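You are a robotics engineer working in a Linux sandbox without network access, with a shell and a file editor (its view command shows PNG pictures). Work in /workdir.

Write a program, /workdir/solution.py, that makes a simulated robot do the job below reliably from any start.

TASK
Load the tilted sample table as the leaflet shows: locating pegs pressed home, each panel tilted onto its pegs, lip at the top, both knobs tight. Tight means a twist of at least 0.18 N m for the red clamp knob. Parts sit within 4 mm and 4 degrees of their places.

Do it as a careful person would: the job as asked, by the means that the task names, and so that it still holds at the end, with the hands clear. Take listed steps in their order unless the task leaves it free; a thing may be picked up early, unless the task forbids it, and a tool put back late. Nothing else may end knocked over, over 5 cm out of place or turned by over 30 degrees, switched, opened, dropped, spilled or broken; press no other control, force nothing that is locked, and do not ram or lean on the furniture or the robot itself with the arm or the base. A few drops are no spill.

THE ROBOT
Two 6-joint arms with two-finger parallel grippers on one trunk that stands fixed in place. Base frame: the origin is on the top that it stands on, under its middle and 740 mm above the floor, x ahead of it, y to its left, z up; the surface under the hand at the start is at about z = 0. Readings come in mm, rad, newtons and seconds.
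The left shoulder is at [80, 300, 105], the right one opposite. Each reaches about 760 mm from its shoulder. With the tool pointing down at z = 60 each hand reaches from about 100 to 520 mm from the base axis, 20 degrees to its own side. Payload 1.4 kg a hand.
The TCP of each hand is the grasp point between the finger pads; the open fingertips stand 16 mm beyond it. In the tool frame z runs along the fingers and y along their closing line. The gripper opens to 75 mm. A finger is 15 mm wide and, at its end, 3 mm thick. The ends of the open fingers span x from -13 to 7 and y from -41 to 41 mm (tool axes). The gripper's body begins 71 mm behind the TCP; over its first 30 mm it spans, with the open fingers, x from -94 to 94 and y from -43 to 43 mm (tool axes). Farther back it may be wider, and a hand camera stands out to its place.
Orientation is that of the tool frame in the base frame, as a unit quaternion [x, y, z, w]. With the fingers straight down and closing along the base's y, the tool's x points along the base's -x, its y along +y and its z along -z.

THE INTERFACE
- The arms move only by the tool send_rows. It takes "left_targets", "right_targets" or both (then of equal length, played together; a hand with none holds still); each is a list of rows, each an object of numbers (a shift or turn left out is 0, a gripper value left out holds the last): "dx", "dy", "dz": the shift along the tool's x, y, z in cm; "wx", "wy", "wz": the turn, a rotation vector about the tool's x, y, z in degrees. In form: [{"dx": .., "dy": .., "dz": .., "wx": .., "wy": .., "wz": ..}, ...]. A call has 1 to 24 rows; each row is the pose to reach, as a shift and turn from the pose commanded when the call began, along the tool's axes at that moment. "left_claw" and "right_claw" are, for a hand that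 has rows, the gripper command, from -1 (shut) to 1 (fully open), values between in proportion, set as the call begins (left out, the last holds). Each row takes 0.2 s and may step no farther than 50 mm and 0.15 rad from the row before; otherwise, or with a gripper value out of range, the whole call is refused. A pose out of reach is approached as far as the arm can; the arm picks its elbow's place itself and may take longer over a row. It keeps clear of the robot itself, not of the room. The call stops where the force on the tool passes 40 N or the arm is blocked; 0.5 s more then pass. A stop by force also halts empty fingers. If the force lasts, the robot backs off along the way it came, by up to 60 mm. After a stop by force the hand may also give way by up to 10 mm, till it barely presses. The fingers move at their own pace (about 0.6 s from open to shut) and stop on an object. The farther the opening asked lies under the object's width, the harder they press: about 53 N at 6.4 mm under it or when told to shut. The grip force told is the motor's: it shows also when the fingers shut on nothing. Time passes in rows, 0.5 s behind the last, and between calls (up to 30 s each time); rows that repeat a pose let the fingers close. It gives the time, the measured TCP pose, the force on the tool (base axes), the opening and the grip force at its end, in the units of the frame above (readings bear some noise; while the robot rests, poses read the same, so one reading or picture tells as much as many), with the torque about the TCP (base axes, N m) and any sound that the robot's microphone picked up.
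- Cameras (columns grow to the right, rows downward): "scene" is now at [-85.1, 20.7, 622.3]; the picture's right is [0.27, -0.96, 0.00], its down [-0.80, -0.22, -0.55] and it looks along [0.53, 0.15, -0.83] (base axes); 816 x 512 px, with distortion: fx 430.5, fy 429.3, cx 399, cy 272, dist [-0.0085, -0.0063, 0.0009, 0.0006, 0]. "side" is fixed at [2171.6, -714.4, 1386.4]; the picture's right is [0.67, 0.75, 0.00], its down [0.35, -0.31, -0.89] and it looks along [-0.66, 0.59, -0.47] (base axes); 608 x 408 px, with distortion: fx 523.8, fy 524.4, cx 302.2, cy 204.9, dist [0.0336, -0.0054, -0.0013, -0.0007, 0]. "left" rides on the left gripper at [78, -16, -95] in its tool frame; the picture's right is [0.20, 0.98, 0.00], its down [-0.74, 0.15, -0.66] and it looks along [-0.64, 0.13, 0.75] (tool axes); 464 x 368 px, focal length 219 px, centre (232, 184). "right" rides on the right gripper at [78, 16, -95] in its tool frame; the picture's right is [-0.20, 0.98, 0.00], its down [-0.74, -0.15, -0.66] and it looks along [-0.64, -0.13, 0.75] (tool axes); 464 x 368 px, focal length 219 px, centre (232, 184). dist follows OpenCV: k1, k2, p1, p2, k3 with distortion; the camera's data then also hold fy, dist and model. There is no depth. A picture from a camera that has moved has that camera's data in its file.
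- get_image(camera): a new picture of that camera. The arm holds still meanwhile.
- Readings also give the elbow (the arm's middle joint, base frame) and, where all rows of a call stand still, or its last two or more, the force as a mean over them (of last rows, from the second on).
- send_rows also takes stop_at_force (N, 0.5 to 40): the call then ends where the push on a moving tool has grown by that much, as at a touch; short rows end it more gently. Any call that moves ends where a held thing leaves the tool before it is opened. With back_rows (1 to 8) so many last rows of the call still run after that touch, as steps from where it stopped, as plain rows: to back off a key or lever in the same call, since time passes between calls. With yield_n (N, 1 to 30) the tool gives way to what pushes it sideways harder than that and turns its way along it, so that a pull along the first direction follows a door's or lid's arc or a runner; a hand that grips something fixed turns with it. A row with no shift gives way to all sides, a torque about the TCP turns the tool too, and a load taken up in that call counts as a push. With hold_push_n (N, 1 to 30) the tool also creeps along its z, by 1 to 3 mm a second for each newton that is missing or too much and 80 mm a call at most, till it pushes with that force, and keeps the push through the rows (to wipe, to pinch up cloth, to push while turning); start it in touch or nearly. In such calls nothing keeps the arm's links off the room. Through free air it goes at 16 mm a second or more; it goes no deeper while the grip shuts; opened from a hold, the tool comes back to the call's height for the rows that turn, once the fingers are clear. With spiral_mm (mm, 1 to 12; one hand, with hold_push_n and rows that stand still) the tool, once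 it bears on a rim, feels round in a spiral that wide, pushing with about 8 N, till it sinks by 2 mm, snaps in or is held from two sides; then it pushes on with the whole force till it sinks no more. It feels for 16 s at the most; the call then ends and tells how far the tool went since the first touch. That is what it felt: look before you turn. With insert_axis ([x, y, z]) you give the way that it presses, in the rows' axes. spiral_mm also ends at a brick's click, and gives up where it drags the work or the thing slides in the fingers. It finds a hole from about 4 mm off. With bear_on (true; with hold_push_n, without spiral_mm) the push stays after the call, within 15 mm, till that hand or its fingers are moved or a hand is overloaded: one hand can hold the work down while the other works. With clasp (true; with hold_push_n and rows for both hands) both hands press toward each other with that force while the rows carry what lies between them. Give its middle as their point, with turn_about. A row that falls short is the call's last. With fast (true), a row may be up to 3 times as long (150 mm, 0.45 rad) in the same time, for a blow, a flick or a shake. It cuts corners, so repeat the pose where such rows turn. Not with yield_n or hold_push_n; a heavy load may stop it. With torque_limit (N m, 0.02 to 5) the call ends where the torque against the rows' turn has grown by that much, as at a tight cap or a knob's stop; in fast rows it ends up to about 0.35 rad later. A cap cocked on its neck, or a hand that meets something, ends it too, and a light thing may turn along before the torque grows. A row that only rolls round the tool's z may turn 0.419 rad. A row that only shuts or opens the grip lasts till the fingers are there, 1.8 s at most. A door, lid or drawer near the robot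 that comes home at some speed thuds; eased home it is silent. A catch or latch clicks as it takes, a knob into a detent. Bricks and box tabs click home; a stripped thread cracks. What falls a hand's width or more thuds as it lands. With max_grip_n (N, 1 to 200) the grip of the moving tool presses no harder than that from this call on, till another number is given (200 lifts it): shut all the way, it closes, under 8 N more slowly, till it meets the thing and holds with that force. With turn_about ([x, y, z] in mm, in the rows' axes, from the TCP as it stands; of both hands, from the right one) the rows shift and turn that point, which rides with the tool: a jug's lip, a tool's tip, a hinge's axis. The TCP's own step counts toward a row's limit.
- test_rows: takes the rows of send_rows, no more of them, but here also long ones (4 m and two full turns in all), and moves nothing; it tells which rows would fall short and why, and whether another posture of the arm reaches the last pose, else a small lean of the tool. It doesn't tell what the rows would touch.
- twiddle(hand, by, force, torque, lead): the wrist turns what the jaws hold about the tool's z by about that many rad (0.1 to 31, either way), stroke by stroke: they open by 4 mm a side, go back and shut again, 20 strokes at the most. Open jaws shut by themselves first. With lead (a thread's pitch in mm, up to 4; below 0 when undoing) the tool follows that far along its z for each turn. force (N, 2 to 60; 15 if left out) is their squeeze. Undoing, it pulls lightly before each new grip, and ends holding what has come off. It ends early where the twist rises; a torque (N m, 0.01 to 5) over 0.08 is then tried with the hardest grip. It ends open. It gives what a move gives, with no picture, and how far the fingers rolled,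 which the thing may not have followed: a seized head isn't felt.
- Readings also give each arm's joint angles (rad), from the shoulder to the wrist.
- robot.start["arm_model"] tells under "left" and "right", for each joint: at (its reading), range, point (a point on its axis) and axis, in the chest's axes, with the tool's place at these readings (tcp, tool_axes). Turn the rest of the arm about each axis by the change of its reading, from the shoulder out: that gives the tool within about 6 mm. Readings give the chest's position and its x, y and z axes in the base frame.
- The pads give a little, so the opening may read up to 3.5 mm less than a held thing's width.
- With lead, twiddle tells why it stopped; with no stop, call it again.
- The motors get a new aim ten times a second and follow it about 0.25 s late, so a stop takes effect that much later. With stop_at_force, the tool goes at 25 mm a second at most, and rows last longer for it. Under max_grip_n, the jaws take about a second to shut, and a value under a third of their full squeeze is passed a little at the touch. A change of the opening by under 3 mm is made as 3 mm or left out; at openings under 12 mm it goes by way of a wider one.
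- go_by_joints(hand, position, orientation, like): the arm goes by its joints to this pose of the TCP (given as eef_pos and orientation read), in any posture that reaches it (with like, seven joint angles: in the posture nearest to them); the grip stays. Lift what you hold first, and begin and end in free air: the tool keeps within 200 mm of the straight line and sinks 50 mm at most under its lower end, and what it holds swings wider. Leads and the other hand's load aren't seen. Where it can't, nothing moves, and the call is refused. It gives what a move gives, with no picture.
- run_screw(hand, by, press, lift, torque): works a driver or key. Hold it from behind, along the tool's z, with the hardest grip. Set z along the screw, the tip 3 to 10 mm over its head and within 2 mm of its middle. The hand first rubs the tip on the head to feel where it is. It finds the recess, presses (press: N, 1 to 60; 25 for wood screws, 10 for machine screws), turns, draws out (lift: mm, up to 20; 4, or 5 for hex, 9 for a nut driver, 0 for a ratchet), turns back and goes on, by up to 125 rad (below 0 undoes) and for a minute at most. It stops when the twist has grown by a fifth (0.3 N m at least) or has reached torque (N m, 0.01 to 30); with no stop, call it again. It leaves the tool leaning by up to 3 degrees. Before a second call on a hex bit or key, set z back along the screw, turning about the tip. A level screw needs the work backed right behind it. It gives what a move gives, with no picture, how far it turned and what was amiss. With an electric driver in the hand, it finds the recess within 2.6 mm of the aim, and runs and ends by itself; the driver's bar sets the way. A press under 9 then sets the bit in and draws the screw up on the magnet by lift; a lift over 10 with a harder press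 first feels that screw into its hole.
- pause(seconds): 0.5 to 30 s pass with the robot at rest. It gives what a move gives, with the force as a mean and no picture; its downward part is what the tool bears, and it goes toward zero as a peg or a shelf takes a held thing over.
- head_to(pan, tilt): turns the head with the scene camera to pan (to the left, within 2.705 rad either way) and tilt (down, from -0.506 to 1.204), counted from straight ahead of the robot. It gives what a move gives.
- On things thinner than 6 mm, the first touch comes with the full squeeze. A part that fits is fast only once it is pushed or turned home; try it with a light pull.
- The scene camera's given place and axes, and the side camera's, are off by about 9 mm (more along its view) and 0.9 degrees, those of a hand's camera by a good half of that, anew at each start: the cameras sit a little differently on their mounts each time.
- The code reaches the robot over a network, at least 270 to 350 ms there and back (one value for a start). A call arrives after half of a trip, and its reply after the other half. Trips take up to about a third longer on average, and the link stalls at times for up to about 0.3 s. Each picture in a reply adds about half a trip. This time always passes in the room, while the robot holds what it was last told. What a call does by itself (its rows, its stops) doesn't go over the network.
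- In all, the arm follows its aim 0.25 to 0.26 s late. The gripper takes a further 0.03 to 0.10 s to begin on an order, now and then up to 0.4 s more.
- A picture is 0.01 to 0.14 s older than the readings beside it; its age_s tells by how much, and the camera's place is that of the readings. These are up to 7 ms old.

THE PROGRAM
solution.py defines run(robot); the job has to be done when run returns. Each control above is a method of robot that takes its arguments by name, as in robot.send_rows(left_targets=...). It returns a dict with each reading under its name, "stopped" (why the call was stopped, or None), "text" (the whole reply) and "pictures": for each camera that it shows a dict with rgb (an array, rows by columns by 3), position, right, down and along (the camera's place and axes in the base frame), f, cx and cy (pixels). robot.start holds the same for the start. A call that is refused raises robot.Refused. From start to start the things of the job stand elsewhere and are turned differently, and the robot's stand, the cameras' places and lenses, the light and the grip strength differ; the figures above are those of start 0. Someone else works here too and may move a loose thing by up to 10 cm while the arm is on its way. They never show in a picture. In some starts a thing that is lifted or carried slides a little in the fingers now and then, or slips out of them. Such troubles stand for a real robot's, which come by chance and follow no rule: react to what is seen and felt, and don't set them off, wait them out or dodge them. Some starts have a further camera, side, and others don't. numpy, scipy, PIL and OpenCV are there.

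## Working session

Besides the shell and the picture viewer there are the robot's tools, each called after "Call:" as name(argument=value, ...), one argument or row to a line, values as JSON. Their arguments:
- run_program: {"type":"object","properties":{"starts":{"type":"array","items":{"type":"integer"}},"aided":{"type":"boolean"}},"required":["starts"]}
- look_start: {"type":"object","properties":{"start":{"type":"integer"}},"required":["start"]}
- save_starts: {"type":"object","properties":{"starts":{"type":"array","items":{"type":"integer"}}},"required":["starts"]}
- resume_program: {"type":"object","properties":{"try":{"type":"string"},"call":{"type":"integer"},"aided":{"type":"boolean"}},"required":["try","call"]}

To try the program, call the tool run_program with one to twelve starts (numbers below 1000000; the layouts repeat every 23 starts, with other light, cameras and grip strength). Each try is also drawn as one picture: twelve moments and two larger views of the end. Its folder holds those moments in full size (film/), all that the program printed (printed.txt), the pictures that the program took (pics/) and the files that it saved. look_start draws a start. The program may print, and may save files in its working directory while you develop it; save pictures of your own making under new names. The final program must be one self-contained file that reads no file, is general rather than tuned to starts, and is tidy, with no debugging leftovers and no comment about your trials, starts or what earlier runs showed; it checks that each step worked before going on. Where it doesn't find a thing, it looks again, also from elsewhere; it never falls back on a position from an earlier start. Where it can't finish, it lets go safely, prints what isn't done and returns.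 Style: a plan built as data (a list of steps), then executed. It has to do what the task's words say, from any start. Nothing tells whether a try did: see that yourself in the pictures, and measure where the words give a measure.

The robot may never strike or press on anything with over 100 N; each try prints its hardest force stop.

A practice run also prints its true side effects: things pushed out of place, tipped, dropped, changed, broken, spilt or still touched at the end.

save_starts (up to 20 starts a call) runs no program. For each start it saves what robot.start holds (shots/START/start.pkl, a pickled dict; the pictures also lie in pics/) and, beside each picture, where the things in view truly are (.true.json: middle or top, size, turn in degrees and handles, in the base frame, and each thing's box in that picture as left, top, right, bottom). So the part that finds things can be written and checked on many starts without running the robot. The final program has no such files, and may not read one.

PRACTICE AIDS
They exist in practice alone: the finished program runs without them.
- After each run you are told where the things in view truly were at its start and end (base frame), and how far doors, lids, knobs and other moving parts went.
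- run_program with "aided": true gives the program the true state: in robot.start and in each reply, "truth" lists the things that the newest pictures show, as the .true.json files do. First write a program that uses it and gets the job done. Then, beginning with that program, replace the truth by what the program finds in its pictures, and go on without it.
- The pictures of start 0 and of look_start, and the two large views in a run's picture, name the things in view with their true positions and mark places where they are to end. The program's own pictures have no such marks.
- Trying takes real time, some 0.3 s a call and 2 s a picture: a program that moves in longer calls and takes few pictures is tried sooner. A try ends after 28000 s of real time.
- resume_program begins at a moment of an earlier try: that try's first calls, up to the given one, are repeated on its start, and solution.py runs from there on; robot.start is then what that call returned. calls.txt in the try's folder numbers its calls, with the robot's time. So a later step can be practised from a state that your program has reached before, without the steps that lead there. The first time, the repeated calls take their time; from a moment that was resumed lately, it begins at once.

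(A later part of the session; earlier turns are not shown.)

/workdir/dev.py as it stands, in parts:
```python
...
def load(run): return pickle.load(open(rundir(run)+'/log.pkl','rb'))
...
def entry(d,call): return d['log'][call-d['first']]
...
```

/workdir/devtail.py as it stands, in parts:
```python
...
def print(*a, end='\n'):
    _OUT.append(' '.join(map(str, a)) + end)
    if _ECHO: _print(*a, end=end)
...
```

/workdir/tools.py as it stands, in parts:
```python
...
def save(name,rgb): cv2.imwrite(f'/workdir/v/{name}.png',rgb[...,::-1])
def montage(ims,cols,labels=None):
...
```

```bash
cd /workdir && cat src/g_jobs.py
```

```text
# ---------------------------------------------------------------- the steps of the job

def table_from(view):
    """The table's pose as a close view shows it, with the pegs that are in it as further marks."""
    cell = view.arm.cell
    pegs = [thing for thing in cell.loaded.values() if thing.kind == 'peg']
    for thing in cell.loaded.values():
        if thing not in pegs:
            view.hide(thing, cell.table())

    def edges(eye):
        bare = table_edges(eye)
        for peg in pegs:
            bare = bare.only(norm(bare.points - place(peg.pose), axis=-1) > HEAD_RADIUS)
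        return Edges.join([bare] + [contour(carry(peg.pose, HEAD_BODY), 0, 16)(eye) for peg in pegs])

    fits = [view.fit(edges, cell.table(), [3, 3, 3, 0.01, 0.01, 0.01], reaches) for reaches in ((5, 3, 2, 2), (12, 9, 6, 4, 3, 2, 2))]
    fit = max(fits, key=lambda fit: fit.support)
    print('table', fit.agreeing, round(fit.share, 2), to_vector(inv(cell.table()) @ fit.pose)[:3].round(1), end=' ')
    return fit.pose if fit.agreeing >= 12 and fit.share > 0.6 else cell.table()


def seatings(table, seat, in_hand, rolls=AROUND):
    """The ways that bring a held round thing down the table's normal to its seat."""
    return (table @ seat @ turn(Z, rolls))[:, None] @ shift(z=[50, 18, 0]) @ inv(in_hand)


def aim_at(arm, seat, rolls=AROUND):
    """Bring a held round thing before its seat and look at both; gives the pose that it is to have."""
    cell, thing = arm.cell, arm.held
    park(cell.other(arm))
    ways = seatings(cell.table(), seat, thing.pose, rolls)
    best = cheapest(rate(arm, ways, shunned(arm, ways[:, 2]), ['table'], opening=arm.width() + 24),
                    f'no way to the seat of the {thing.kind}')
    arm.go(ways[best, 0])
    check_hold(arm)
    view = View(arm)
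    refit_held(arm, view)
    return table_from(view) @ seat @ turn(Z, rolls[best])


def over_home(arm, home):
    """Where a held thing is, seen from its home."""
    return carry(inv(home), place(arm.pose() @ arm.held.pose))


def bear_down(arm, home, forces, turned=np.eye(4)):
    """Push a held thing toward its home with one force after the other, keeping it square or turned as told."""
    in_hand, (x, y, z) = arm.held.pose, over_home(arm, home)
    square = arm.solve(home @ shift(x, y, z) @ turned @ inv(in_hand))
    square -= arm.misreading(square, arm.heading)
    return arm.send(square + arm.strain(np.outer(forces, -home[:3, Z]), place(in_hand)), learn=0)


SPOTS = np.c_[tuple(grid(*[np.linspace(-5, 5, 21)] * 2))]    # where a seat may truly lie


def catch_odds(spots):
    """How likely a thing set down at each of the spots is to find a seat at each of the SPOTS."""
    return 0.85 * np.exp(-(norm(spots[..., None, :] - SPOTS, axis=-1) / 1.5) ** 4)


def taps(arm, home, entry):
    """Set a held thing down again and again where its seat is likeliest; gives the height at which it comes to bear."""
    odds, drift = (1 + (SPOTS ** 2).sum(-1) / 3) ** -2.5, np.zeros(2)
    for k in range(18):
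        spot = SPOTS[np.argmax(catch_odds(SPOTS) @ odds)]
        over, under = (home @ shift(*spot - drift, entry + z) @ inv(arm.held.pose) for z in (10, -8))
        arm.line(over, learn=0)
        arm.line(under, pace=0.13, learn=0)
        reached = over_home(arm, home)[:2]
        drift += 0.3 * (reached - spot)
        odds *= 1 - catch_odds(reached)
        print(f'{k}:', *over_home(arm, home).round(1), end=' ')
        bear_down(arm, home, [6, 9, 9])
        check_hold(arm)
        print('>', over_home(arm, home)[Z].round(1), end='; ')
        yield over_home(arm, home)[Z]


ROCKING = turn(Z, AROUND[::4]) @ turn(X, 0.045) @ turn(Z, -AROUND[::4])
PRESSES = [([12, 18, 18, 18], np.eye(4)), ([19, 25, 25, 25], np.eye(4)), ([26, 32, 32, 32], np.eye(4)),
           ([26] * len(ROCKING), ROCKING), ([26, 32, 32, 32], np.eye(4))]


def press_home(arm, home, snaps):
    """Push ever harder on a peg in its hole, and rock it where it jams; tells whether it snapped home."""
    for forces, turned in PRESSES:
        bear_down(arm, home, forces, turned)
        print(forces[-1], over_home(arm, home).round(1), arm.cell.snaps, end=' ')
        if arm.cell.snaps > snaps or norm(over_home(arm, home)[:2]) > 7:
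            break
    bear_down(arm, home, [forces[-1] / 2, 0, 0])
    print(arm.hand, over_home(arm, home).round(1))
    return arm.cell.snaps > snaps


def press_peg(arm, name, seat):
    for _ in range(2):
        home, snaps = aim_at(arm, seat), arm.cell.snaps
        if any(height < PIN - 5.5 for height in taps(arm, home, PIN)) and press_home(arm, home, snaps):
            let_go(arm, 44)
            arm.cell.loaded[name] = Thing('peg', seat)
            return
        arm.mishaps.append(arm.pose())
        arm.line(home @ shift(z=45) @ inv(arm.held.pose), learn=0)
    raise Setback(f'{name} did not go home')


def easiest(options):
    """Of several (arm, thing, grasp), the one that is simplest to carry out, or None."""
    costs = [grasp.rate(arm, thing, arm.cell.other(arm)).min() for arm, thing, grasp in options]
    return options[int(np.argmin(costs))] if np.isfinite(costs).any() else None


STEADY_REACH = 560.0    # beyond this an arm sets a pin down too unsteadily


def holder(cell):
    return next((arm for arm in cell.arms if arm.held), None)


def fetch_peg(cell, able):
    """Get a peg, by its head, into one of the hands that can set it."""
    def pick(arms, stance, grasp):
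        return easiest([(arm, peg, grasp) for arm in arms for peg in pegs if peg.stance() == stance])

    for _ in range(3):
        pegs = fetchable(cell, 'peg')
        if option := pick(able, 1, PEG_BY_HEAD):
            return take(*option)
        if option := pick(map(cell.other, able), 0, PEG_BY_PIN):
            take(*option)
            return hand_over(option[0])
        option = next(filter(None, (pick(cell.arms, *way) for way in PEG_TO_MOVE)), None)
        if not option:
            break
        take(*option)
        put_down(option[0], option[0] if cell.other(option[0]) in able else cell.other(option[0]), PEG_BY_PIN)
    raise Setback('no peg can be taken')


def set_peg(cell, hole):
    """Fetch a locating peg and press it home in a hole, counted from the left."""
    seat = shift(HOLES[hole - 1])
    ways = seatings(cell.table(), seat, inv(PEG_BY_HEAD.ways[0, 2]))
    fetch_peg(cell, [arm for arm in cell.arms if np.isfinite(rate(arm, ways, 0, ['table', cell.other(arm)]).min())
                     and norm((place(cell.table() @ seat) - foot(arm.hand))[:2]) < STEADY_REACH])
    press_peg(holder(cell), f'peg {hole}', seat)


LOWER_EDGE = shift(0, -PANEL[Y], -SHEET)


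def raised(up, out, tilt):
    """A panel's pose, seen from its home, with the lower edge up the slope and out from the plate."""
    return LOWER_EDGE @ shift(0, up, out) @ turn(X, np.asarray(tilt) * DEG) @ inv(LOWER_EDGE)


LAYING = raised([26, 16, 14, -7, -6], [42, 12, -3, -3, -2], [12, 12, 12, 12, -1.5])


def panel_seat(kind):
    return shift(SLOT_PITCH * (PANELS.index(kind) - 1), HEAD_RADIUS + PANEL[Y], SHEET)


def off_home(home, pose):
    """How a panel's lower edge lies off its home: a shift in mm and a turn in degrees."""
    return to_vector(inv(home @ LOWER_EDGE) @ pose @ LOWER_EDGE) / [1, 1, 1, DEG, DEG, DEG]


def tilt_in(arm, seat):
    """Stand a held panel on its pegs and tilt it onto the plate; tells whether it lies in its slot."""
    panel, view = arm.held, View(arm)
    check_hold(arm, view)
    if arm.clearance(arm.solve(arm.cell.table() @ seat @ inv(panel.pose)), snug=SNUG, bare=True).min() < -2:
        raise Setback(f'the {panel.kind} panel has shifted too far in the fingers')
    way = table_from(view) @ seat @ LAYING @ inv(panel.pose)
    for goal, within in zip(way, (3, 1.5)):
        arm.line(goal, pace=0.3)
        arm.settle(goal, within, depth=0.3, about=panel.pose @ LOWER_EDGE, lever=60)
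        print(off_home(arm.cell.table() @ seat, arm.pose() @ panel.pose).round(1), end=' ')
    for goal in way[2:]:
        arm.line(goal, pace=0.2, learn=0)
    view = View(arm)
    shows = refit_held(arm, view)
    off = off_home(table_from(view) @ seat, view.tool() @ panel.pose)
    print('flat', off.round(1))
    return shows and np.all(np.abs(off) < [4.5, 4, 4, 3, 3, 3])


def stays_put(arm, seat):
    """Let a panel go in its slot and look at it; where it lies amiss, lift it out again."""
    in_hand, panel = arm.held.pose, let_go(arm, 32, 50)
    arm.grip(FULL_OPENING)
    view = View(arm)
    fit = fit_panel(view, panel.pose, view.free, [4, 4, 4, 0.04, 0.04, 0.04])
    view.hide(Thing(panel.kind, fit.pose), np.eye(4))
    home = table_from(view) @ seat
    print('final', fit.agreeing, round(fit.share, 2), off_home(home, fit.pose).round(1))
    if fit.share < 0.6 or np.all(np.abs(off_home(home, fit.pose)) < [3.8, 3.5, 3.5, 2.5, 2.5, 2.5]):
        return True
    close_in(arm, through(fit.pose[None] @ inv(in_hand))[0], PANEL_BY_LIP.opening)
    panel.pose, arm.held, arm.held_width = in_hand, panel, arm.grip(0)
    return False


def lay_panel(arm):
    cell, panel = arm.cell, arm.held
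    seat = panel_seat(panel.kind)
    park(cell.other(arm))
    arm.go(cell.table() @ seat @ LAYING[0] @ inv(panel.pose))
    for _ in range(4):
        if tilt_in(arm, seat) and stays_put(arm, seat):
            cell.loaded[panel.kind] = Thing(panel.kind, seat)
            return
        for pose in LAYING[1::-1]:
            arm.line(cell.table() @ seat @ pose @ inv(panel.pose), pace=0.3, learn=0)
    raise Setback(f'the {panel.kind} panel does not go into its slot')


def load_panel(cell, kind):
    """Fetch a panel by its lip and tilt it onto its pegs, by way of the bench where no one arm can do both."""
    ways = (cell.table() @ panel_seat(kind) @ np.array([*LAYING[:2], np.eye(4)]))[None] @ PANEL_BY_LIP.square[:, None]
    grasps = {arm: replace(PANEL_BY_LIP, cost=rate(arm, ways, PANEL_BY_LIP.cost, [cell.other(arm)], 5, True, opening=24))
              for arm in cell.arms}
    for _ in range(3):
        panel = fetchable(cell, kind)[0]
        if option := easiest([(arm, panel, grasp) for arm, grasp in grasps.items()]):
            take_panel(*option)
            return lay_panel(option[0])
        option = easiest([(arm, panel, PANEL_BY_LIP) for arm in cell.arms])
        if not option:
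            break
        taker = min(cell.arms, key=lambda arm: np.mean(np.minimum(grasps[arm].cost, 10)))
        take_panel(*option)
        put_down(option[0], taker, grasps[taker])
    raise Setback(f'the {kind} panel cannot be taken')


KNOB_IN_HAND = inv(KNOB_BY_CAP.ways[0, 2])
THREAD, PITCH = 7.5, 1.2         # how far a knob runs down its stud, and how far in one turn
TIGHT = 0.3                      # the twist to be felt, in N m, with a margin over the 0.18 asked for
ROLL_STIFFNESS = 8.5             # of the whole arm, in N m per rad
BRISKLY = {'pace': 2.2, 'fast': True}


def knob_seat(stud):
    """Where a knob sits when its thread has just caught."""
    return shift(*STUDS[stud - 1], SHEET + THREAD)


def stroke(arm, stud):
    """The rolls about a stud, in clockwise order, through which an arm can turn a knob in one go."""
    cell = arm.cell
    ways = seatings(cell.table(), knob_seat(stud), KNOB_IN_HAND)
    wrist = SIDE[arm.hand] * np.nan_to_num(arm.solve(ways[:, 2])[:, 5], nan=np.pi)
    costs = rate(arm, ways, 0, ['table', f'knob {stud}', cell.other(arm)], thorough=True, opening=56)
    order = np.argsort(wrist)
    runs = [list(run) for free, run in itertools.groupby(order, lambda k: costs[k] < 1.5 and abs(wrist[k]) < 1.3) if free]
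    return np.unwrap(AROUND[max(runs, key=len, default=[])])


def catches(arm, home):
    """Give a knob that bears on its stud a part of a turn; tells whether the thread then holds it against a light pull."""
    bear_down(arm, home, np.full(9, 7), turn(Z, np.maximum(-0.08 * np.arange(1, 10), -0.64)))
    low = over_home(arm, home)
    arm.line(home @ shift(*low + [0, 0, 13]) @ turn(Z, -0.64) @ inv(arm.held.pose), pace=0.3, learn=0)
    print('rise', (over_home(arm, home) - low)[Z].round(1), end='; ')
    check_hold(arm)
    return over_home(arm, home)[Z] - low[Z] < 7


def thread_on(arm, stud):
    rolls = stroke(arm, stud)
    for _ in range(2):
        home = aim_at(arm, knob_seat(stud), rolls[len(rolls) // 2 - 3:][:2])
        if any(catches(arm, home) for _ in taps(arm, home, 0)):
            arm.line(home @ turn(Z, -0.64) @ inv(arm.held.pose), pace=0.3, learn=0)
            let_go(arm, 50)
            arm.cell.loaded[f'knob {stud}'] = Thing('knob', knob_seat(stud))
            return
        arm.line(home @ shift(z=45) @ inv(arm.held.pose), learn=0)
    raise Setback('the knob does not catch on its stud')


def start_knob(cell, stud):
    """Fetch a knob and start it on a stud, counted from the left."""
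    spans = {arm: len(stroke(arm, stud)) for arm in cell.arms}
    able = [arm for arm in cell.arms if spans[arm] >= max(7, max(spans.values()) - 3)]
    for _ in range(3):
        knobs = fetchable(cell, 'knob')
        if option := easiest([(arm, knob, KNOB_BY_CAP) for arm in able for knob in knobs]):
            take(*option)
            return thread_on(option[0], stud)
        option = easiest([(arm, knob, KNOB_TO_MOVE) for arm in cell.arms for knob in knobs])
        if not option or not able:
            break
        take(*option)
        put_down(option[0], option[0] if option[0] in able else able[0], KNOB_BY_CAP)
    raise Setback('no knob can be taken')


def twist(arm, goal):
    """The twist that the fingers bear at the end of a stroke, from the motors' torque and from how far the tool trails."""
    pose = arm.pose()
    told = -np.dot(arm.read('moment'), pose[:3, Z]) - 0.08
    trailed = ROLL_STIFFNESS * (to_vector(inv(pose) @ goal)[5] - 0.007)
    print(f'({told:.2f} {trailed:.2f})' if told + trailed > 0.15 else '.', end=' ')
    return (told + 2 * trailed) / 3


def turn_knob(arm, poses, squeeze):
    """One stroke through tool poses; gives the twist at its end, or None where it was cut short."""
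    arm.settle(poses[0], 2.5)
    if abs(arm.grip(0, squeeze) - KNOB_BY_CAP.width) > 3.5:
        raise Setback('the fingers missed the knob')
    reply = arm.follow(arm.solve(poses[1:]), learn=0, **(BRISKLY if len(poses) > 4 else {'pace': 0.5}))
    felt = None if reply['stopped'] else twist(arm, poses[-1])
    arm.grip(44)
    return felt


def tighten_knob(cell, stud):
    """Run a knob down stroke by stroke. The squeeze is so light that the fingers slip on it once it is tight."""
    knob = cell.loaded[f'knob {stud}']
    arm = max(cell.arms, key=lambda arm: len(stroke(arm, stud)) - norm(place(arm.pose() - cell.table() @ knob.pose)) / 60)
    rolls = stroke(arm, stud)
    at = len(rolls) // 2
    park(cell.other(arm))
    arm.go(seatings(cell.table(), knob.pose, KNOB_IN_HAND, rolls)[at, 0], FULL_OPENING)
    table = table_from(View(arm))
    close_in(arm, seatings(table, knob.pose, KNOB_IN_HAND, rolls)[at], 44)
    squeeze, resists = 25, False
    for _ in range(60):
        poses = seatings(table, knob.pose, KNOB_IN_HAND, rolls)[:, 2]
        first, last = (len(rolls) // 2 - 2, len(rolls) // 2 + 1) if resists else (0, len(rolls) - 1)
        at = np.argmin(norm(poses[:, :3, X] - arm.pose()[:3, X], axis=-1))
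        arm.must(arm.follow(arm.solve(poses[np.linspace(at, first, abs(at - first) + 1).astype(int)]), **BRISKLY))
        felt = turn_knob(arm, poses[first:last + 1], squeeze)
        if resists and felt is not None and felt > TIGHT:
            print('tight', squeeze, knob.pose[Z, 3].round(1))
            return arm.line(arm.pose() @ shift(z=-50))
        squeeze += 8 * (resists and felt is not None and felt > 0.12)
        resists = felt is None or felt > 0.12
        knob.pose[Z, 3] = max(knob.pose[Z, 3] - PITCH * (rolls[first] - rolls[last]) / (2 * np.pi), SHEET)
    raise Setback('the knob does not get tight')


def inspect(cell):
    """With the hands clear of the table, see that every part sits in its place."""
    park(cell.right)
    unseen = dict(cell.loaded)
    for distance, dip in ((340, 45), (300, 55), (300, 35)):
        cell.left.go(viewpoint(cell.left, carry(cell.table(), table_marks()), distance, line_of_sight(0, dip * DEG)), FULL_OPENING)
        view = View(cell.left)
        table = view.fit(table_edges, cell.table(), [2, 2, 2, 0.005, 0.005, 0.005], (3, 2, 2)).pose
        for name, thing in list(unseen.items()):
            fit = fit_thing(view, thing.kind, table @ thing.pose, [2, 2, 1, 0.01, 0.01, 0.03])
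            print(name, round(fit.share, 2), carry(inv(table @ thing.pose), place(fit.pose)).round(1), end=' ')
            if fit.share > 0.5 and norm(place(fit.pose - table @ thing.pose)) < 4:
                del unseen[name]
        print()
        if not unseen:
            return
    raise Setback('not seen in place: ' + ', '.join(unseen))
```

```bash
cd /workdir && cat show.py calls.py replay.py dev.py tools.py ed.py | head -220; ls runs/046_start48 runs/046_start48/film
```

```text
"""show.py RUN first last [scale]: the pictures of a run"""
from dev import *
d=load(sys.argv[1]);vs=d['views'][int(sys.argv[2]):(int(sys.argv[3]) or None)];s=float(sys.argv[4]) if len(sys.argv)>4 else 1
ims=[up(entry(d,v['call'])[2]['pictures'][v['hand']]['rgb'],s) for v in vs]
save('a',montage(ims,min(len(ims),int(1900/464/s)),[f"{v['call']}{v['hand'][0]}" for v in vs]))
"""calls.py RUN a b"""
from dev import *
d=load(sys.argv[1])
for c in range(int(sys.argv[2]),int(sys.argv[3])+1):
    n,kw,r=entry(d,c)
    if 'time' not in r: print(c,n,kw);continue
    h='left' if 'left_targets' in kw or kw.get('hand')=='left' else 'right'
    extra=[l for l in r['text'].split('\n') if not l.startswith(('left_','right_','chest','head pan','time')) and 'joints allow' not in l]
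    print(c,n,h[0],r['time'],len(kw.get(h+'_targets',[])),{k:(np.round(v,2).tolist() if not isinstance(v,str) else v) for k,v in kw.items() if 'targets' not in k},r[h+'_eef_pos'],'F',r[h+'_ft_force'],r.get(h+'_mean force',''),'w',r[h+'_gripper_width'],extra)
"""replay(run, upto): the run's own program on its logged replies, stopping before call upto+1; gives (namespace, cell, traceback frames)"""
import pickle,glob,sys,numpy as np
class Halt(BaseException): pass
def replay(run,upto,start=None,source=None):
    a=str(run).split('_');folder=glob.glob(f'/workdir/runs/{int(a[0]):03d}_start'+(a[1] if len(a)>1 else '*'))[0]
    d=pickle.load(open(folder+'/log.pkl','rb'));ns={'__name__':'prog'}
    import types;m=types.ModuleType('prog');sys.modules['prog']=m;ns=m.__dict__
    exec(compile(source or open(folder+'/solution.py').read(),'prog','exec'),ns)
    ck=max(k for k in d['ck'] if k<=upto) if start is None else start
    class R:
        class Refused(Exception): pass
        n=ck
        def __getattr__(s,name):
            def g(**kw):
                if s.n>=upto: s.last=(name,kw);raise Halt()
                s.n+=1;e=d['log'][s.n-d['first']];assert e[0]==name,(s.n,e[0],name);return e[2]
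            return g
    cell=ns['_loads'](d['ck'][ck][1]);cell.robot=R();ns['_ECHO']=False
    try: ns['experiment'](cell)
    except Halt:
        tb=sys.exc_info()[2];fr=[]
        while tb: fr.append(tb.tb_frame);tb=tb.tb_next
        return ns,cell,{f.f_code.co_name:f.f_locals for f in fr}
"""offline access to the program's names and to logged runs"""
import glob,pickle,sys,os
from tools import *
exec(compile(''.join(open(f).read() for f in sorted(glob.glob('/workdir/src/*.py')))+open('/workdir/devtail.py').read(),'prog','exec'))
class Fake:
    Refused=RuntimeError
    def __init__(s,start): s.start=start;s.n=0;s.next=None
    def get_image(s,camera): return s.next
def rundir(run):
    a=str(run).split('_');return glob.glob(f'/workdir/runs/{int(a[0]):03d}_start'+(a[1] if len(a)>1 else '*'))[0]
def load(run): return pickle.load(open(rundir(run)+'/log.pkl','rb'))
def cell_of(d,call=None):
    c=_loads(d['end'] if call is None else d['ck'][call][1]);c.robot=Fake(None)
    c.snaps=getattr(c,'snaps',0)
    for a in c.arms:
        if not hasattr(a,'seen_tcp'): a.seen_tcp=None
        if not hasattr(a,'stand'): a.stand=np.zeros(6)
    return c
def entry(d,call): return d['log'][call-d['first']]
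def reading_at(d,call):
    while 'time' not in entry(d,call)[2]: call-=1
    return entry(d,call)[2]
def view_of(d,cell,v):
    if isinstance(v,int): v=[w for w in d['views'] if w['call']==v][0]
    arm=getattr(cell,v['hand']);arm.heading=v['heading'];cell.reading=reading_at(d,v['call'])
    cell.robot.next=entry(d,v['call'])[2];cell.robot.n=v['call'];w=View(arm);_VIEWS.clear();w.raw=cell.robot.next['pictures'][v['hand']]['rgb'];w.truth=cell.robot.next.get('truth');return w
def dots(view,pts,s=2,col=(255,0,0),im=None,mask=False):
    if im is None:
        im=view.raw.copy()
        if mask: im[view.free==0]//=2
        im=up(im,s)
    pts=np.asarray(pts,float).reshape(-1,3);seen=carry(inv(view.camera()),pts)
    for p in (view.flatten(seen[seen[:,2]>10])+.5)*s-.5:
        if abs(p).max()<5000: cv2.circle(im,(int(round(p[0])),int(round(p[1]))),0 if s<2 else 1,col,-1)
    return im
def recal(d,n=17):
    """the logged study of the table, done again with the present code"""
    c=cell_of(d)
    vs=[view_of(d,c,v) for v in d['views'][:n]]
    fits=[v.fit(table_edges,c.table(),[30]*3+[.1]*3,(5,3,2,2)) for v in vs]
    S_=[(v.arm,Sighting.of(v,f)) for v,f in zip(vs,fits) if f.share>.7 and f.agreeing>=70]
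    for a in c.arms: a.sightings=[s for b,s in S_ if b is a]
    c.misfits=calibrate(c);return c
def truth_pose(t):
    M=shift(*t['centre'])@turn(2,t['yaw']*DEG)
    return M
def true_table(c): return shift(332+50*round((c.table_place[0]-332)/50),50*round(c.table_place[1]/50),63.5)@turn(Z,-np.pi/2)@turn(X,47*DEG)
import pickle,numpy as np,cv2,json
np.set_printoptions(suppress=True,precision=3,linewidth=200)
def S(i): return pickle.load(open(f'/workdir/shots/{i}/start.pkl','rb'))
def save(name,rgb): cv2.imwrite(f'/workdir/v/{name}.png',rgb[...,::-1])
def montage(ims,cols,labels=None):
    h=max(i.shape[0] for i in ims);w=max(i.shape[1] for i in ims)
    rows=(len(ims)+cols-1)//cols
    M=np.zeros((rows*h,cols*w,3),np.uint8)
    for k,im in enumerate(ims):
        im=np.ascontiguousarray(im).copy()
        if im.ndim==2: im=np.dstack([im]*3)
        if labels is not None: cv2.putText(im,str(labels[k]),(4,16),0,0.5,(255,255,0),1)
        M[k//cols*h:k//cols*h+im.shape[0],k%cols*w:k%cols*w+im.shape[1]]=im
    return M
def up(im,s): return cv2.resize(im,None,fx=s,fy=s,interpolation=cv2.INTER_CUBIC)
def scatter(x,y,xr,yr,col=None,size=(460,330),title=''):
    im=np.full((size[1],size[0],3),255,np.uint8)
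    fx=lambda v:int((v-xr[0])/(xr[1]-xr[0])*size[0]);fy=lambda v:int((yr[1]-v)/(yr[1]-yr[0])*size[1])
    def ticks(r):
        st=10**np.floor(np.log10((r[1]-r[0])/3));st*=[1,2,5][int(np.searchsorted([9,18],(r[1]-r[0])/st))];return np.arange(np.ceil(r[0]/st)*st,r[1],st)
    for t in ticks(xr): cv2.line(im,(fx(t),0),(fx(t),size[1]),(215,)*3 if abs(t)>1e-9 else (120,)*3);cv2.putText(im,f'{t:g}',(fx(t),size[1]-3),0,.35,(0,0,0))
    for t in ticks(yr): cv2.line(im,(0,fy(t)),(size[0],fy(t)),(215,)*3 if abs(t)>1e-9 else (120,)*3);cv2.putText(im,f'{t:g}',(2,fy(t)),0,.35,(0,0,0))
    C=[(220,0,0),(0,150,0),(0,0,255),(200,120,0),(150,0,150),(0,0,0)]
    for i in range(len(x)): cv2.circle(im,(fx(x[i]),fy(y[i])),2,C[int(col[i])%6 if col is not None else 0],-1)
    cv2.putText(im,title,(40,14),0,.5,(0,0,0));cv2.rectangle(im,(0,0),(size[0]-1,size[1]-1),(0,0,0));return im
def sub(f,a,b,n=1):
    s=open(f).read();assert s.count(a)>=1,(f,a);open(f,'w').write(s.replace(a,b) if n==0 else s.replace(a,b,n))
def cut(f,start,end,new):
    s=open(f).read();i=s.index(start);j=len(s) if end is None else s.index(end,i+1);open(f,'w').write(s[:i]+new+s[j:])
A,B,C,DT,D,E,F,G,H=['/workdir/src/'+n+'.py' for n in 'a_geometry b_robot c_camera d_table d_things e_cell f_hands g_jobs h_plan'.split()]
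runs/046_start48:
calls.txt
film
film.png
log.pkl
out.txt
pics
printed.txt
solution.py

runs/046_start48/film:
00_0s.png
01_82s.png
02_190s.png
03_370s.png
04_715s.png
05_985s.png
06_1496s.png
07_2051s.png
08_2668s.png
09_3118s.png
10_3643s.png
11_4059s.png
```

```bash
cd /workdir && cut -c1-260 runs/046_start62/out.txt | tail -22; echo; cut -c1-260 runs/046_start77/out.txt | tail -30; echo; grep -n "Setback" runs/046_start47/out.txt runs/046_start52/out.txt | cut -c1-400
```

```text
put peg [ 291. -256.   11.]
SLIP? 5.05 held 42 0.81 [-10.4   0.1  -1.   -0.  -47.1  -0. ] Setback in "press peg 1 home": no room to hand the peg over.
put peg [ 305. -172.   10.]
SLIP? 1.02 held 36 0.78 [-0.1  0.1  1.4 -0.   0.1  0. ] handover 55 0.95 [-0.07 -2.64  1.03]
held 24 0.86 [-0.3  0.1 -1.7  0.  -0.4 -0. ] table 119 0.81 [ 0.1 -1.  -0.1] 0: -4.9 -1.9 14.0 > 14.1; 1: 0.5 -0.8 7.1 > 5.9; 18 [ 0.5 -1.1  4.1] 5 25 [ 0.2 -1.8 -0. ] 6 left [-0.5 -1.   0.1]
--- tilt the gold panel onto its pegs call 231 t 498.4 real 730
lip [2, 2, 0, 2] [ 0.08  0.05 -0.72] w 3.9 2.7 2.0 1.6 1.6
held 327 0.98 [ 2.2  0.4  1.9 -0.1 -0.1 -0.1] SLIP? 1.0 held 243 0.73 [-0.1  0.  -0.1 -0.2  0.1  0. ] table 59 0.8 [-0.8  0.5  0.2] [-1.6 26.1 42.5 12.5 -0.6 -0. ] [-0.1 16.8 11.5 12.6 -0.4  0.1] held 316 0.96 [-0.1 -0.2  1.  -0.5  0.  -0.1] table 63 0.9 [-1.6
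table 118 0.9 [-1.1  0.   0.3] final 360 0.97 [-0.9 -0.2 -1.  -0.6  0.1 -0.1]
--- tilt the black panel onto its pegs call 257 t 544.8 real 780
lip [2, 3, 1, 9] [-0.03  0.51  0.1 ] w 0.0 0.0 0.0 0.0 0.0
SLIP? 2.35 held 37 0.11 [  1.7  -2.2 -13.   -3.2  -7.9  -1.4] Setback in "tilt the black panel onto its pegs": the black slipped from the right hand.
lip [2, 3, 1, 9] [-0.29  0.27 -1.8 ] w 0.0 0.0 0.0 0.0 0.0
SLIP? 3.18 held 56 0.17 [ 11.3   2.2  -6.4  -4.7 -48.1  -1.9] Setback in "tilt the black panel onto its pegs": the black slipped from the right hand.
Setback in "tilt the black panel onto its pegs": no black is to be found.
Setback in "tilt the black panel onto its pegs": no black is to be found.
Setback in "tilt the black panel onto its pegs": no black is to be found.
Setback in "tilt the black panel onto its pegs": no black is to be found.
Setback in "tilt the black panel onto its pegs": no black is to be found.
Setback in "tilt the black panel onto its pegs": no black is to be found.
NOT DONE tilt the black panel onto its pegs
setbacks: ['"press peg 1 home": no room to hand the peg over.', '"tilt the black panel onto its pegs": the black slipped from the right', '"tilt the black panel onto its pegs": the black slipped from the right', '"tilt the black panel onto its pegs": no black 

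--- study the table with the left hand call 0 t 0.0 real 0
fingers 70 [ 0.6 -0.2  0. ]
misfits [0.7 0.7 0.9 1.  1.4 1.  1.8 0.6 0.7] [393.96  95.87  -0.01]
--- survey the left of the bench call 19 t 38.6 real 60
--- study the table with the right hand call 29 t 61.6 real 104
fingers 72 [-0.5 -1.1 -1.2]
misfits [1.1 1.8 0.8 1.3 0.7 0.9 2.  1. ] [388.83 100.82  -0.  ]
--- survey the right of the bench call 48 t 107.3 real 175
--- find all parts call 65 t 159.2 real 263
--- press peg 6 home call 67 t 165.7 real 271
[388.83 100.82  -0.  ] 619.2 [('sil', [240.0, 285.0, 32.0]), ('gol', [476.0, 445.0, 32.0]), ('peg', [192.0, -32.0, 9.0]), ('peg', [139.0, -171.0, 11.0]), ('blo', [322.0, -219.0, 20.0]), ('kno', [451.0, -340.0, 19.0]), ('kno', [547.0, -397.0, 18.0]), ('peg', [3
Setback in "press peg 6 home": the peg does not lie as it was seen.
held 37 0.8 [-0.5  0.   0.4 -0.  -0.  -0. ] handover 54 0.93 [ 0.56 -1.17  1.7 ]
SLIP? 1.81 held 24 0.96 [ 3.3  0.3 -5.5 -0.   1.2 -0. ] table 155 0.89 [ 1.9  0.7 -0.4] 0: -0.9 0.5 9.5 > 8.4; 18 [0.2 0.7 7.3] 0 25 [0.2 1.1 6.6] 0 32 [1.  1.6 5.5] 0 26 [2.3 1.6 5.2] 0 32 [1.  1.8 5.4] 0 left [0.7 1.5 8. ]
held 25 0.96 [-0.5  0.2  0.7  0.   0.4 -0. ] table 84 0.89 [1.4 0.6 0.1] 0: -0.9 1.6 8.5 > 5.9; 18 [-1.3  1.3 -0.5] 0 25 [-1.2  0.7 -5.7] 1 left [-1.2  1.7 -3.4]
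--- press peg 5 home call 118 t 270.5 real 419
SLIP? 1.01 held 34 0.77 [-0.2 -0.  -0.8 -0.  -0.2 -0. ] handover 54 0.93 [-0.03 -1.42  1.11]
SLIP? 2.13 held 23 0.88 [ 2.7  0.1 -5.5 -0.   0.5 -0. ] table 110 0.86 [1.4 0.3 0.4] 0: 0.5 -0.3 9.4 > 5.3; 18 [-0.2  1.  -0.4] 1 25 [-0.6  1.1 -5.6] 2 left [-0.4  2.4 -4.6]
--- press peg 4 home call 148 t 336.0 real 510
Setback in "press peg 4 home": the right arm was stopped: out of reach.
Setback in "press peg 4 home": the right arm was stopped: out of reach.
Setback in "press peg 4 home": the right arm was stopped: out of reach.
Setback in "press peg 4 home": the right arm was stopped: out of reach.
Setback in "press peg 4 home": the right arm was stopped: out of reach.
Setback in "press peg 4 home": the right arm was stopped: out of reach.
Setback in "press peg 4 home": the right arm was stopped: out of reach.
Setback in "press peg 4 home": the right arm was stopped: out of reach.
NOT DONE press peg 4 home
setbacks: ['"press peg 6 home": the peg does not lie as it was seen.', '"press peg 4 home": the right arm was stopped: out of reach.', '"press peg 4 home": the right arm was stopped: out of reach.', '"press peg 4 home": the right arm was stopped: out of reach.

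runs/046_start47/out.txt:33:Setback in "tilt the black panel onto its pegs": the right hand cannot get at the black.
runs/046_start52/out.txt:49:table 66 0.73 [-0.1 -0.   0. ] . . . . . . . . . . . . . . (0.25 0.36) Setback in "tighten the right knob": the fingers missed the knob.
```

```bash
cd /workdir && export OMP_NUM_THREADS=1 && python3 - <<'E'
from dev import *
for run,a in (('46_48',364),('46_62',257)):
    d=load(run)
    print(run,[(i,v['call']) for i,v in enumerate(d['views']) if a<=v['call']<a+70])
E
python3 calls.py 46_48 364 400 | cut -c1-250; python3 calls.py 46_62 257 290 | cut -c1-250
```

```text
46_48 [(63, 364), (64, 368), (65, 381), (66, 385), (67, 388), (68, 402), (69, 406), (70, 409), (71, 423), (72, 427), (73, 429), (74, 431)]
46_62 [(55, 257), (56, 261), (57, 274), (58, 278), (59, 281), (60, 291), (61, 295), (62, 297), (63, 299), (64, 301), (65, 303), (66, 305), (67, 307), (68, 309), (69, 311), (70, 313), (71, 315), (72, 317), (73, 319), (74, 322), (75, 324), (76, 326)]
364 get_image {'camera': 'left'}
365 send_rows l 769.3 21 {} [244.0, 455.0, 292.2] F [0.2, 0.7, 0.6]  w 75.0 []
366 send_rows r 772.8 13 {'right_claw': 1.0} [499.0, -381.6, 238.0] F [-3.6, -0.4, -3.5]  w 75.0 []
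367 send_rows r 776.2 13 {'right_claw': 1.0} [648.3, -98.9, 93.0] F [-9.3, -3.8, -0.9]  w 75.0 []
368 get_image {'camera': 'right'}
369 send_rows r 780.2 5 {'right_claw': -0.36} [668.9, -81.7, 72.2] F [-14.5, -5.7, -1.2]  w 24.4 []
370 send_rows r 781.4 2 {} [668.8, -81.9, 68.9] F [-1.0, -1.1, 3.0]  w 24.4 []
371 send_rows r 782.8 2 {} [667.6, -83.2, 65.9] F [-14.9, -4.4, -2.7]  w 24.4 []
372 send_rows r 784.4 2 {} [667.7, -80.5, 67.1] F [1.2, 0.6, 0.0]  w 24.4 []
373 send_rows r 786.1 4 {} [679.5, -71.6, 58.8] F [-8.9, -3.3, -1.5]  w 24.4 []
374 send_rows r 787.4 2 {} [680.0, -71.1, 57.0] F [0.7, -0.3, 0.4]  w 24.4 []
375 send_rows r 788.7 2 {} [679.4, -72.3, 54.4] F [-5.7, -2.8, 0.8]  w 24.4 []
376 send_rows r 791.1 3 {'max_grip_n': 15, 'right_claw': -1.0} [681.5, -70.5, 57.7] F [-2.8, -1.2, 1.9] [-3.31, -1.61, 1.26] w 4.5 []
377 send_rows r 793.0 6 {} [676.2, -72.7, 64.2] F [-0.2, 0.4, 0.1]  w 0.0 ['stopped in row 3 (right hand): the held thing left the tool; the commanded pose is now the measured one']
378 send_rows r 795.8 10 {} [636.1, -73.3, 124.5] F [4.2, 0.5, 0.4]  w 0.0 []
379 send_rows r 797.3 3 {'max_grip_n': 200, 'right_claw': -1.0} [636.1, -73.5, 124.4] F [5.9, 1.0, 1.0] [6.79, 2.32, 0.89] w 0.0 []
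380 send_rows r 799.2 5 {} [626.7, -87.3, 167.3] F [0.7, 1.0, -1.8]  w 0.0 []
381 get_image {'camera': 'right'}
382 send_rows r 802.8 3 {'max_grip_n': 200, 'right_claw': 0.17} [626.4, -87.9, 168.4] F [0.4, -1.0, -1.7] [-0.66, 0.26, -2.28] w 44.2 []
383 send_rows r 807.5 17 {'right_claw': 1.0} [558.9, -143.7, 121.3] F [6.5, 0.6, 0.6]  w 75.0 []
384 send_rows r 811.8 17 {'right_claw': 1.0} [559.9, -191.1, 140.4] F [6.8, -1.8, -0.1]  w 75.0 []
385 get_image {'camera': 'right'}
386 send_rows r 818.2 18 {'right_claw': 1.0} [588.9, -146.1, 113.2] F [-12.9, -0.2, -3.8]  w 75.0 []
387 send_rows r 822.7 18 {'right_claw': 1.0} [659.7, -99.4, 94.6] F [-3.1, -1.7, -0.5]  w 75.0 []
388 get_image {'camera': 'right'}
389 send_rows r 826.6 5 {'right_claw': -0.36} [676.8, -80.0, 71.7] F [-9.2, -3.8, -0.5]  w 24.4 []
390 send_rows r 827.9 2 {} [678.0, -80.5, 71.3] F [-15.3, -5.4, -1.5]  w 24.4 []
391 send_rows r 829.2 2 {} [676.5, -79.2, 69.5] F [-8.1, -4.1, -1.5]  w 24.4 []
392 send_rows r 830.5 2 {} [677.4, -80.7, 67.8] F [-4.4, -1.6, 0.7]  w 24.4 []
393 send_rows r 832.3 5 {} [687.8, -68.5, 58.2] F [-15.0, -4.6, -1.8]  w 24.4 []
394 send_rows r 833.6 2 {} [688.9, -70.0, 57.2] F [-3.3, -2.7, 1.7]  w 24.4 []
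395 send_rows r 834.9 2 {} [688.4, -69.9, 56.3] F [0.1, 1.6, 1.3]  w 24.4 []
396 send_rows r 836.2 2 {} [688.4, -69.3, 56.9] F [4.5, 1.1, 0.8]  w 24.4 []
397 send_rows r 838.7 3 {'max_grip_n': 15, 'right_claw': -1.0} [690.6, -68.7, 58.3] F [3.6, 1.3, 1.6] [0.95, 0.13, 1.2] w 0.0 []
398 send_rows r 840.7 6 {} [676.5, -68.9, 90.6] F [-10.7, -4.9, -4.7]  w 0.0 []
399 send_rows r 843.1 7 {} [647.3, -71.9, 125.4] F [8.8, 2.8, 1.4]  w 0.0 []
400 send_rows r 844.6 3 {'max_grip_n': 200, 'right_claw': -1.0} [647.3, -71.8, 125.3] F [8.0, 1.4, 1.3] [7.99, 2.11, 1.28] w 0.0 []
257 get_image {'camera': 'left'}
258 send_rows l 550.9 21 {} [231.5, 436.1, 270.4] F [1.4, -2.9, -5.6]  w 74.5 []
259 send_rows r 554.6 14 {'right_claw': 1.0} [484.3, -408.5, 237.1] F [-7.5, 2.5, -4.6]  w 74.9 []
260 send_rows r 558.2 14 {'right_claw': 1.0} [660.3, -143.3, 98.6] F [-2.4, -1.0, 0.8]  w 74.9 []
261 get_image {'camera': 'right'}
262 send_rows r 562.1 5 {'right_claw': -0.36} [676.6, -124.3, 73.2] F [-10.8, -3.8, -1.1]  w 24.2 []
263 send_rows r 563.4 2 {} [680.4, -123.9, 75.5] F [-7.6, -3.3, -0.1]  w 24.2 []
264 send_rows r 564.6 2 {} [678.6, -124.0, 73.5] F [-4.6, -1.2, -0.1]  w 24.2 []
265 send_rows r 565.9 2 {} [676.6, -125.4, 71.4] F [2.2, 0.2, 0.8]  w 24.2 []
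266 send_rows r 567.8 5 {} [688.4, -115.2, 59.5] F [-8.0, -2.6, -0.8]  w 24.2 []
267 send_rows r 569.0 2 {} [689.8, -112.3, 58.9] F [-9.3, -2.5, -0.3]  w 24.2 []
268 send_rows r 570.2 2 {} [688.1, -114.8, 56.5] F [1.0, 0.5, -0.1]  w 24.2 []
269 send_rows r 572.8 3 {'max_grip_n': 15, 'right_claw': -1.0} [690.3, -114.5, 60.1] F [-5.3, -1.9, 0.8] [-3.7, -1.23, 0.14] w 0.0 []
270 send_rows r 575.0 7 {} [678.5, -121.1, 96.0] F [-0.2, 1.3, -2.3]  w 0.0 []
271 send_rows r 577.5 8 {} [644.3, -135.1, 134.8] F [6.6, 3.4, 0.8]  w 0.0 []
272 send_rows r 578.9 3 {'max_grip_n': 200, 'right_claw': -1.0} [644.3, -135.2, 134.7] F [7.8, 1.9, 0.7] [7.08, 2.42, 0.98] w 0.0 []
273 send_rows r 580.8 5 {} [630.7, -147.6, 174.3] F [0.1, 1.0, -3.0]  w 0.0 []
274 get_image {'camera': 'right'}
275 send_rows r 584.4 3 {'max_grip_n': 200, 'right_claw': 0.17} [630.7, -148.0, 177.2] F [-0.5, 0.4, -1.1] [0.93, 0.92, -1.27] w 43.7 []
276 send_rows r 589.4 19 {'right_claw': 1.0} [560.1, -206.7, 131.3] F [1.4, -0.8, 0.5]  w 74.5 []
277 send_rows r 594.1 19 {'right_claw': 1.0} [565.5, -244.8, 160.1] F [4.7, -1.2, 0.8]  w 74.5 []
278 get_image {'camera': 'right'}
279 send_rows r 600.8 19 {'right_claw': 1.0} [579.5, -179.1, 107.3] F [7.7, -1.3, 1.4]  w 74.5 []
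280 send_rows r 605.4 19 {'right_claw': 1.0} [676.6, -141.1, 103.6] F [0.2, -0.4, 1.7]  w 74.5 []
281 get_image {'camera': 'right'}
282 send_rows r 609.0 5 {'right_claw': -0.36} [691.8, -122.9, 72.9] F [-8.4, -1.9, -0.2]  w 23.8 []
283 send_rows r 610.2 2 {} [693.5, -120.2, 74.5] F [0.1, -0.1, 0.7]  w 23.8 []
284 send_rows r 611.5 2 {} [690.4, -122.1, 70.2] F [-13.9, -2.7, -1.8]  w 23.8 []
285 send_rows r 613.1 4 {} [700.8, -112.6, 58.3] F [-10.7, -2.6, -0.7]  w 23.8 []
286 send_rows r 615.5 3 {'max_grip_n': 15, 'right_claw': -1.0} [704.2, -111.7, 62.4] F [-5.3, -2.0, -0.2] [-6.69, -1.84, -0.08] w 0.0 []
287 send_rows r 617.7 7 {} [692.1, -119.4, 96.1] F [-1.6, -0.1, -2.0]  w 0.0 []
288 send_rows r 620.1 8 {} [658.6, -135.2, 135.5] F [7.4, 2.5, 1.8]  w 0.0 []
289 send_rows r 621.6 3 {'max_grip_n': 200, 'right_claw': -1.0} [658.6, -135.3, 135.5] F [7.2, 2.6, 1.7] [7.27, 2.26, 1.05] w 0.0 []
290 send_rows r 623.4 5 {} [646.8, -148.5, 174.2] F [-0.4, 1.4, -2.5]  w 0.0 []
```

```bash
cd /workdir && python3 calls.py 46_77 148 175 | cut -c1-420
```

```text
148 send_rows l 336.0 5 {} [333.0, 12.9, 107.5] F [0.9, 1.0, -4.5]  w 44.4 []
149 send_rows l 340.6 18 {} [225.7, 440.4, 270.9] F [1.6, 0.2, 2.2]  w 44.4 []
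150 send_rows r 344.1 13 {'right_claw': 1.0} [146.9, -186.5, 77.5] F [4.7, -0.9, 1.0]  w 74.5 []
151 get_image {'camera': 'right'}
152 send_rows r 347.6 5 {'right_claw': -0.31} [145.5, -188.3, 48.3] F [-0.3, -0.5, 2.4]  w 25.6 ["right hand out of reach, approached as far as the arm can: row 4 (row 4: the arm would meet the robot's body; short by 4.0 mm and 0.0 rad)"]
153 send_rows r 349.2 3 {'max_grip_n': 200, 'right_claw': 0.17} [145.3, -188.4, 47.2] F [0.3, -1.7, 1.5] [0.66, -1.4, 1.3] w 43.6 []
154 send_rows r 351.2 6 {} [145.7, -189.4, 85.3] F [-1.8, -1.2, -2.4]  w 43.6 []
155 send_rows r 352.6 3 {'right_claw': 1.0} [147.7, -190.2, 72.9] F [1.3, 0.3, 1.9]  w 74.6 []
156 get_image {'camera': 'right'}
157 send_rows r 355.8 4 {'right_claw': -0.31} [144.9, -188.4, 51.5] F [0.9, -0.8, 2.6]  w 25.9 ["right hand out of reach, approached as far as the arm can: row 3 (row 3: the arm would meet the robot's body; short by 9.0 mm and 0.0 rad)"]
158 send_rows r 357.4 3 {'max_grip_n': 200, 'right_claw': 0.17} [144.7, -188.7, 51.1] F [0.8, -1.1, 1.1] [0.21, -0.4, 1.67] w 43.9 []
159 send_rows r 359.4 6 {} [147.0, -189.6, 88.7] F [-2.1, 0.0, -2.6]  w 43.9 []
160 send_rows r 360.9 3 {'right_claw': 1.0} [145.1, -189.1, 73.7] F [0.9, 2.2, 0.9]  w 74.9 []
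161 get_image {'camera': 'right'}
162 send_rows r 363.8 4 {'right_claw': -0.31} [143.0, -189.7, 58.6] F [0.6, 0.2, 1.8]  w 26.2 ["right hand out of reach, approached as far as the arm can: row 2 (row 2: the arm would meet the robot's body; short by 4.0 mm and 0.0 rad)"]
163 send_rows r 365.4 3 {'max_grip_n': 200, 'right_claw': 0.17} [143.3, -189.5, 57.9] F [-0.4, 1.0, 1.6] [0.5, 0.14, 2.13] w 44.2 []
164 send_rows r 367.4 6 {} [145.1, -190.4, 93.4] F [-2.1, 0.5, -2.9]  w 44.2 []
165 send_rows r 368.9 3 {'right_claw': 1.0} [146.7, -188.8, 74.0] F [2.3, -0.2, 1.8]  w 75.0 []
166 get_image {'camera': 'right'}
167 send_rows r 372.1 4 {'right_claw': -0.31} [146.5, -188.6, 50.3] F [0.8, -0.4, 2.6]  w 26.4 ["right hand out of reach, approached as far as the arm can: row 3 (row 3: the arm would meet the robot's body; short by 6.0 mm and 0.0 rad)"]
168 send_rows r 373.7 3 {'max_grip_n': 200, 'right_claw': 0.17} [146.1, -189.0, 48.3] F [0.5, 1.4, 1.1] [0.11, 1.56, 1.21] w 44.4 []
169 send_rows r 375.7 6 {} [147.8, -191.1, 85.3] F [-2.8, 1.5, -3.2]  w 44.4 []
170 send_rows r 377.1 3 {'right_claw': 1.0} [146.8, -190.0, 73.3] F [1.0, 0.1, 1.6]  w 75.0 []
171 get_image {'camera': 'right'}
172 send_rows r 380.3 4 {'right_claw': -0.31} [145.8, -189.8, 51.0] F [2.7, 0.4, 3.2]  w 26.3 ["right hand out of reach, approached as far as the arm can: row 3 (row 3: the arm would meet the robot's body; short by 8.0 mm and 0.0 rad)"]
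173 send_rows r 381.9 3 {'max_grip_n': 200, 'right_claw': 0.17} [146.0, -189.8, 51.0] F [0.4, 0.7, 1.4] [0.29, 0.19, 1.64] w 44.3 []
174 send_rows r 383.9 6 {} [146.8, -191.2, 89.5] F [-3.6, 0.5, -4.9]  w 44.3 []
175 send_rows r 385.4 3 {'right_claw': 1.0} [145.3, -189.2, 74.1] F [3.3, -0.3, 2.3]  w 75.0 []
```

```bash
cd /workdir && export OMP_NUM_THREADS=1 && python3 - <<'E'
from dev import *
ims=[];lab=[]
for run,calls in (('46_48',(368,381,385,388,402,409,423,427)),('46_62',(261,274,278,281,291,295,297,299))):
    d=load(run)
    for c in calls:
        e=entry(d,c)[2]['pictures'];ims.append(list(e.values())[0]['rgb']);lab.append(f'{run} {c}')
save('a',montage(ims,4,lab))
E
```

```text
(no output)
```

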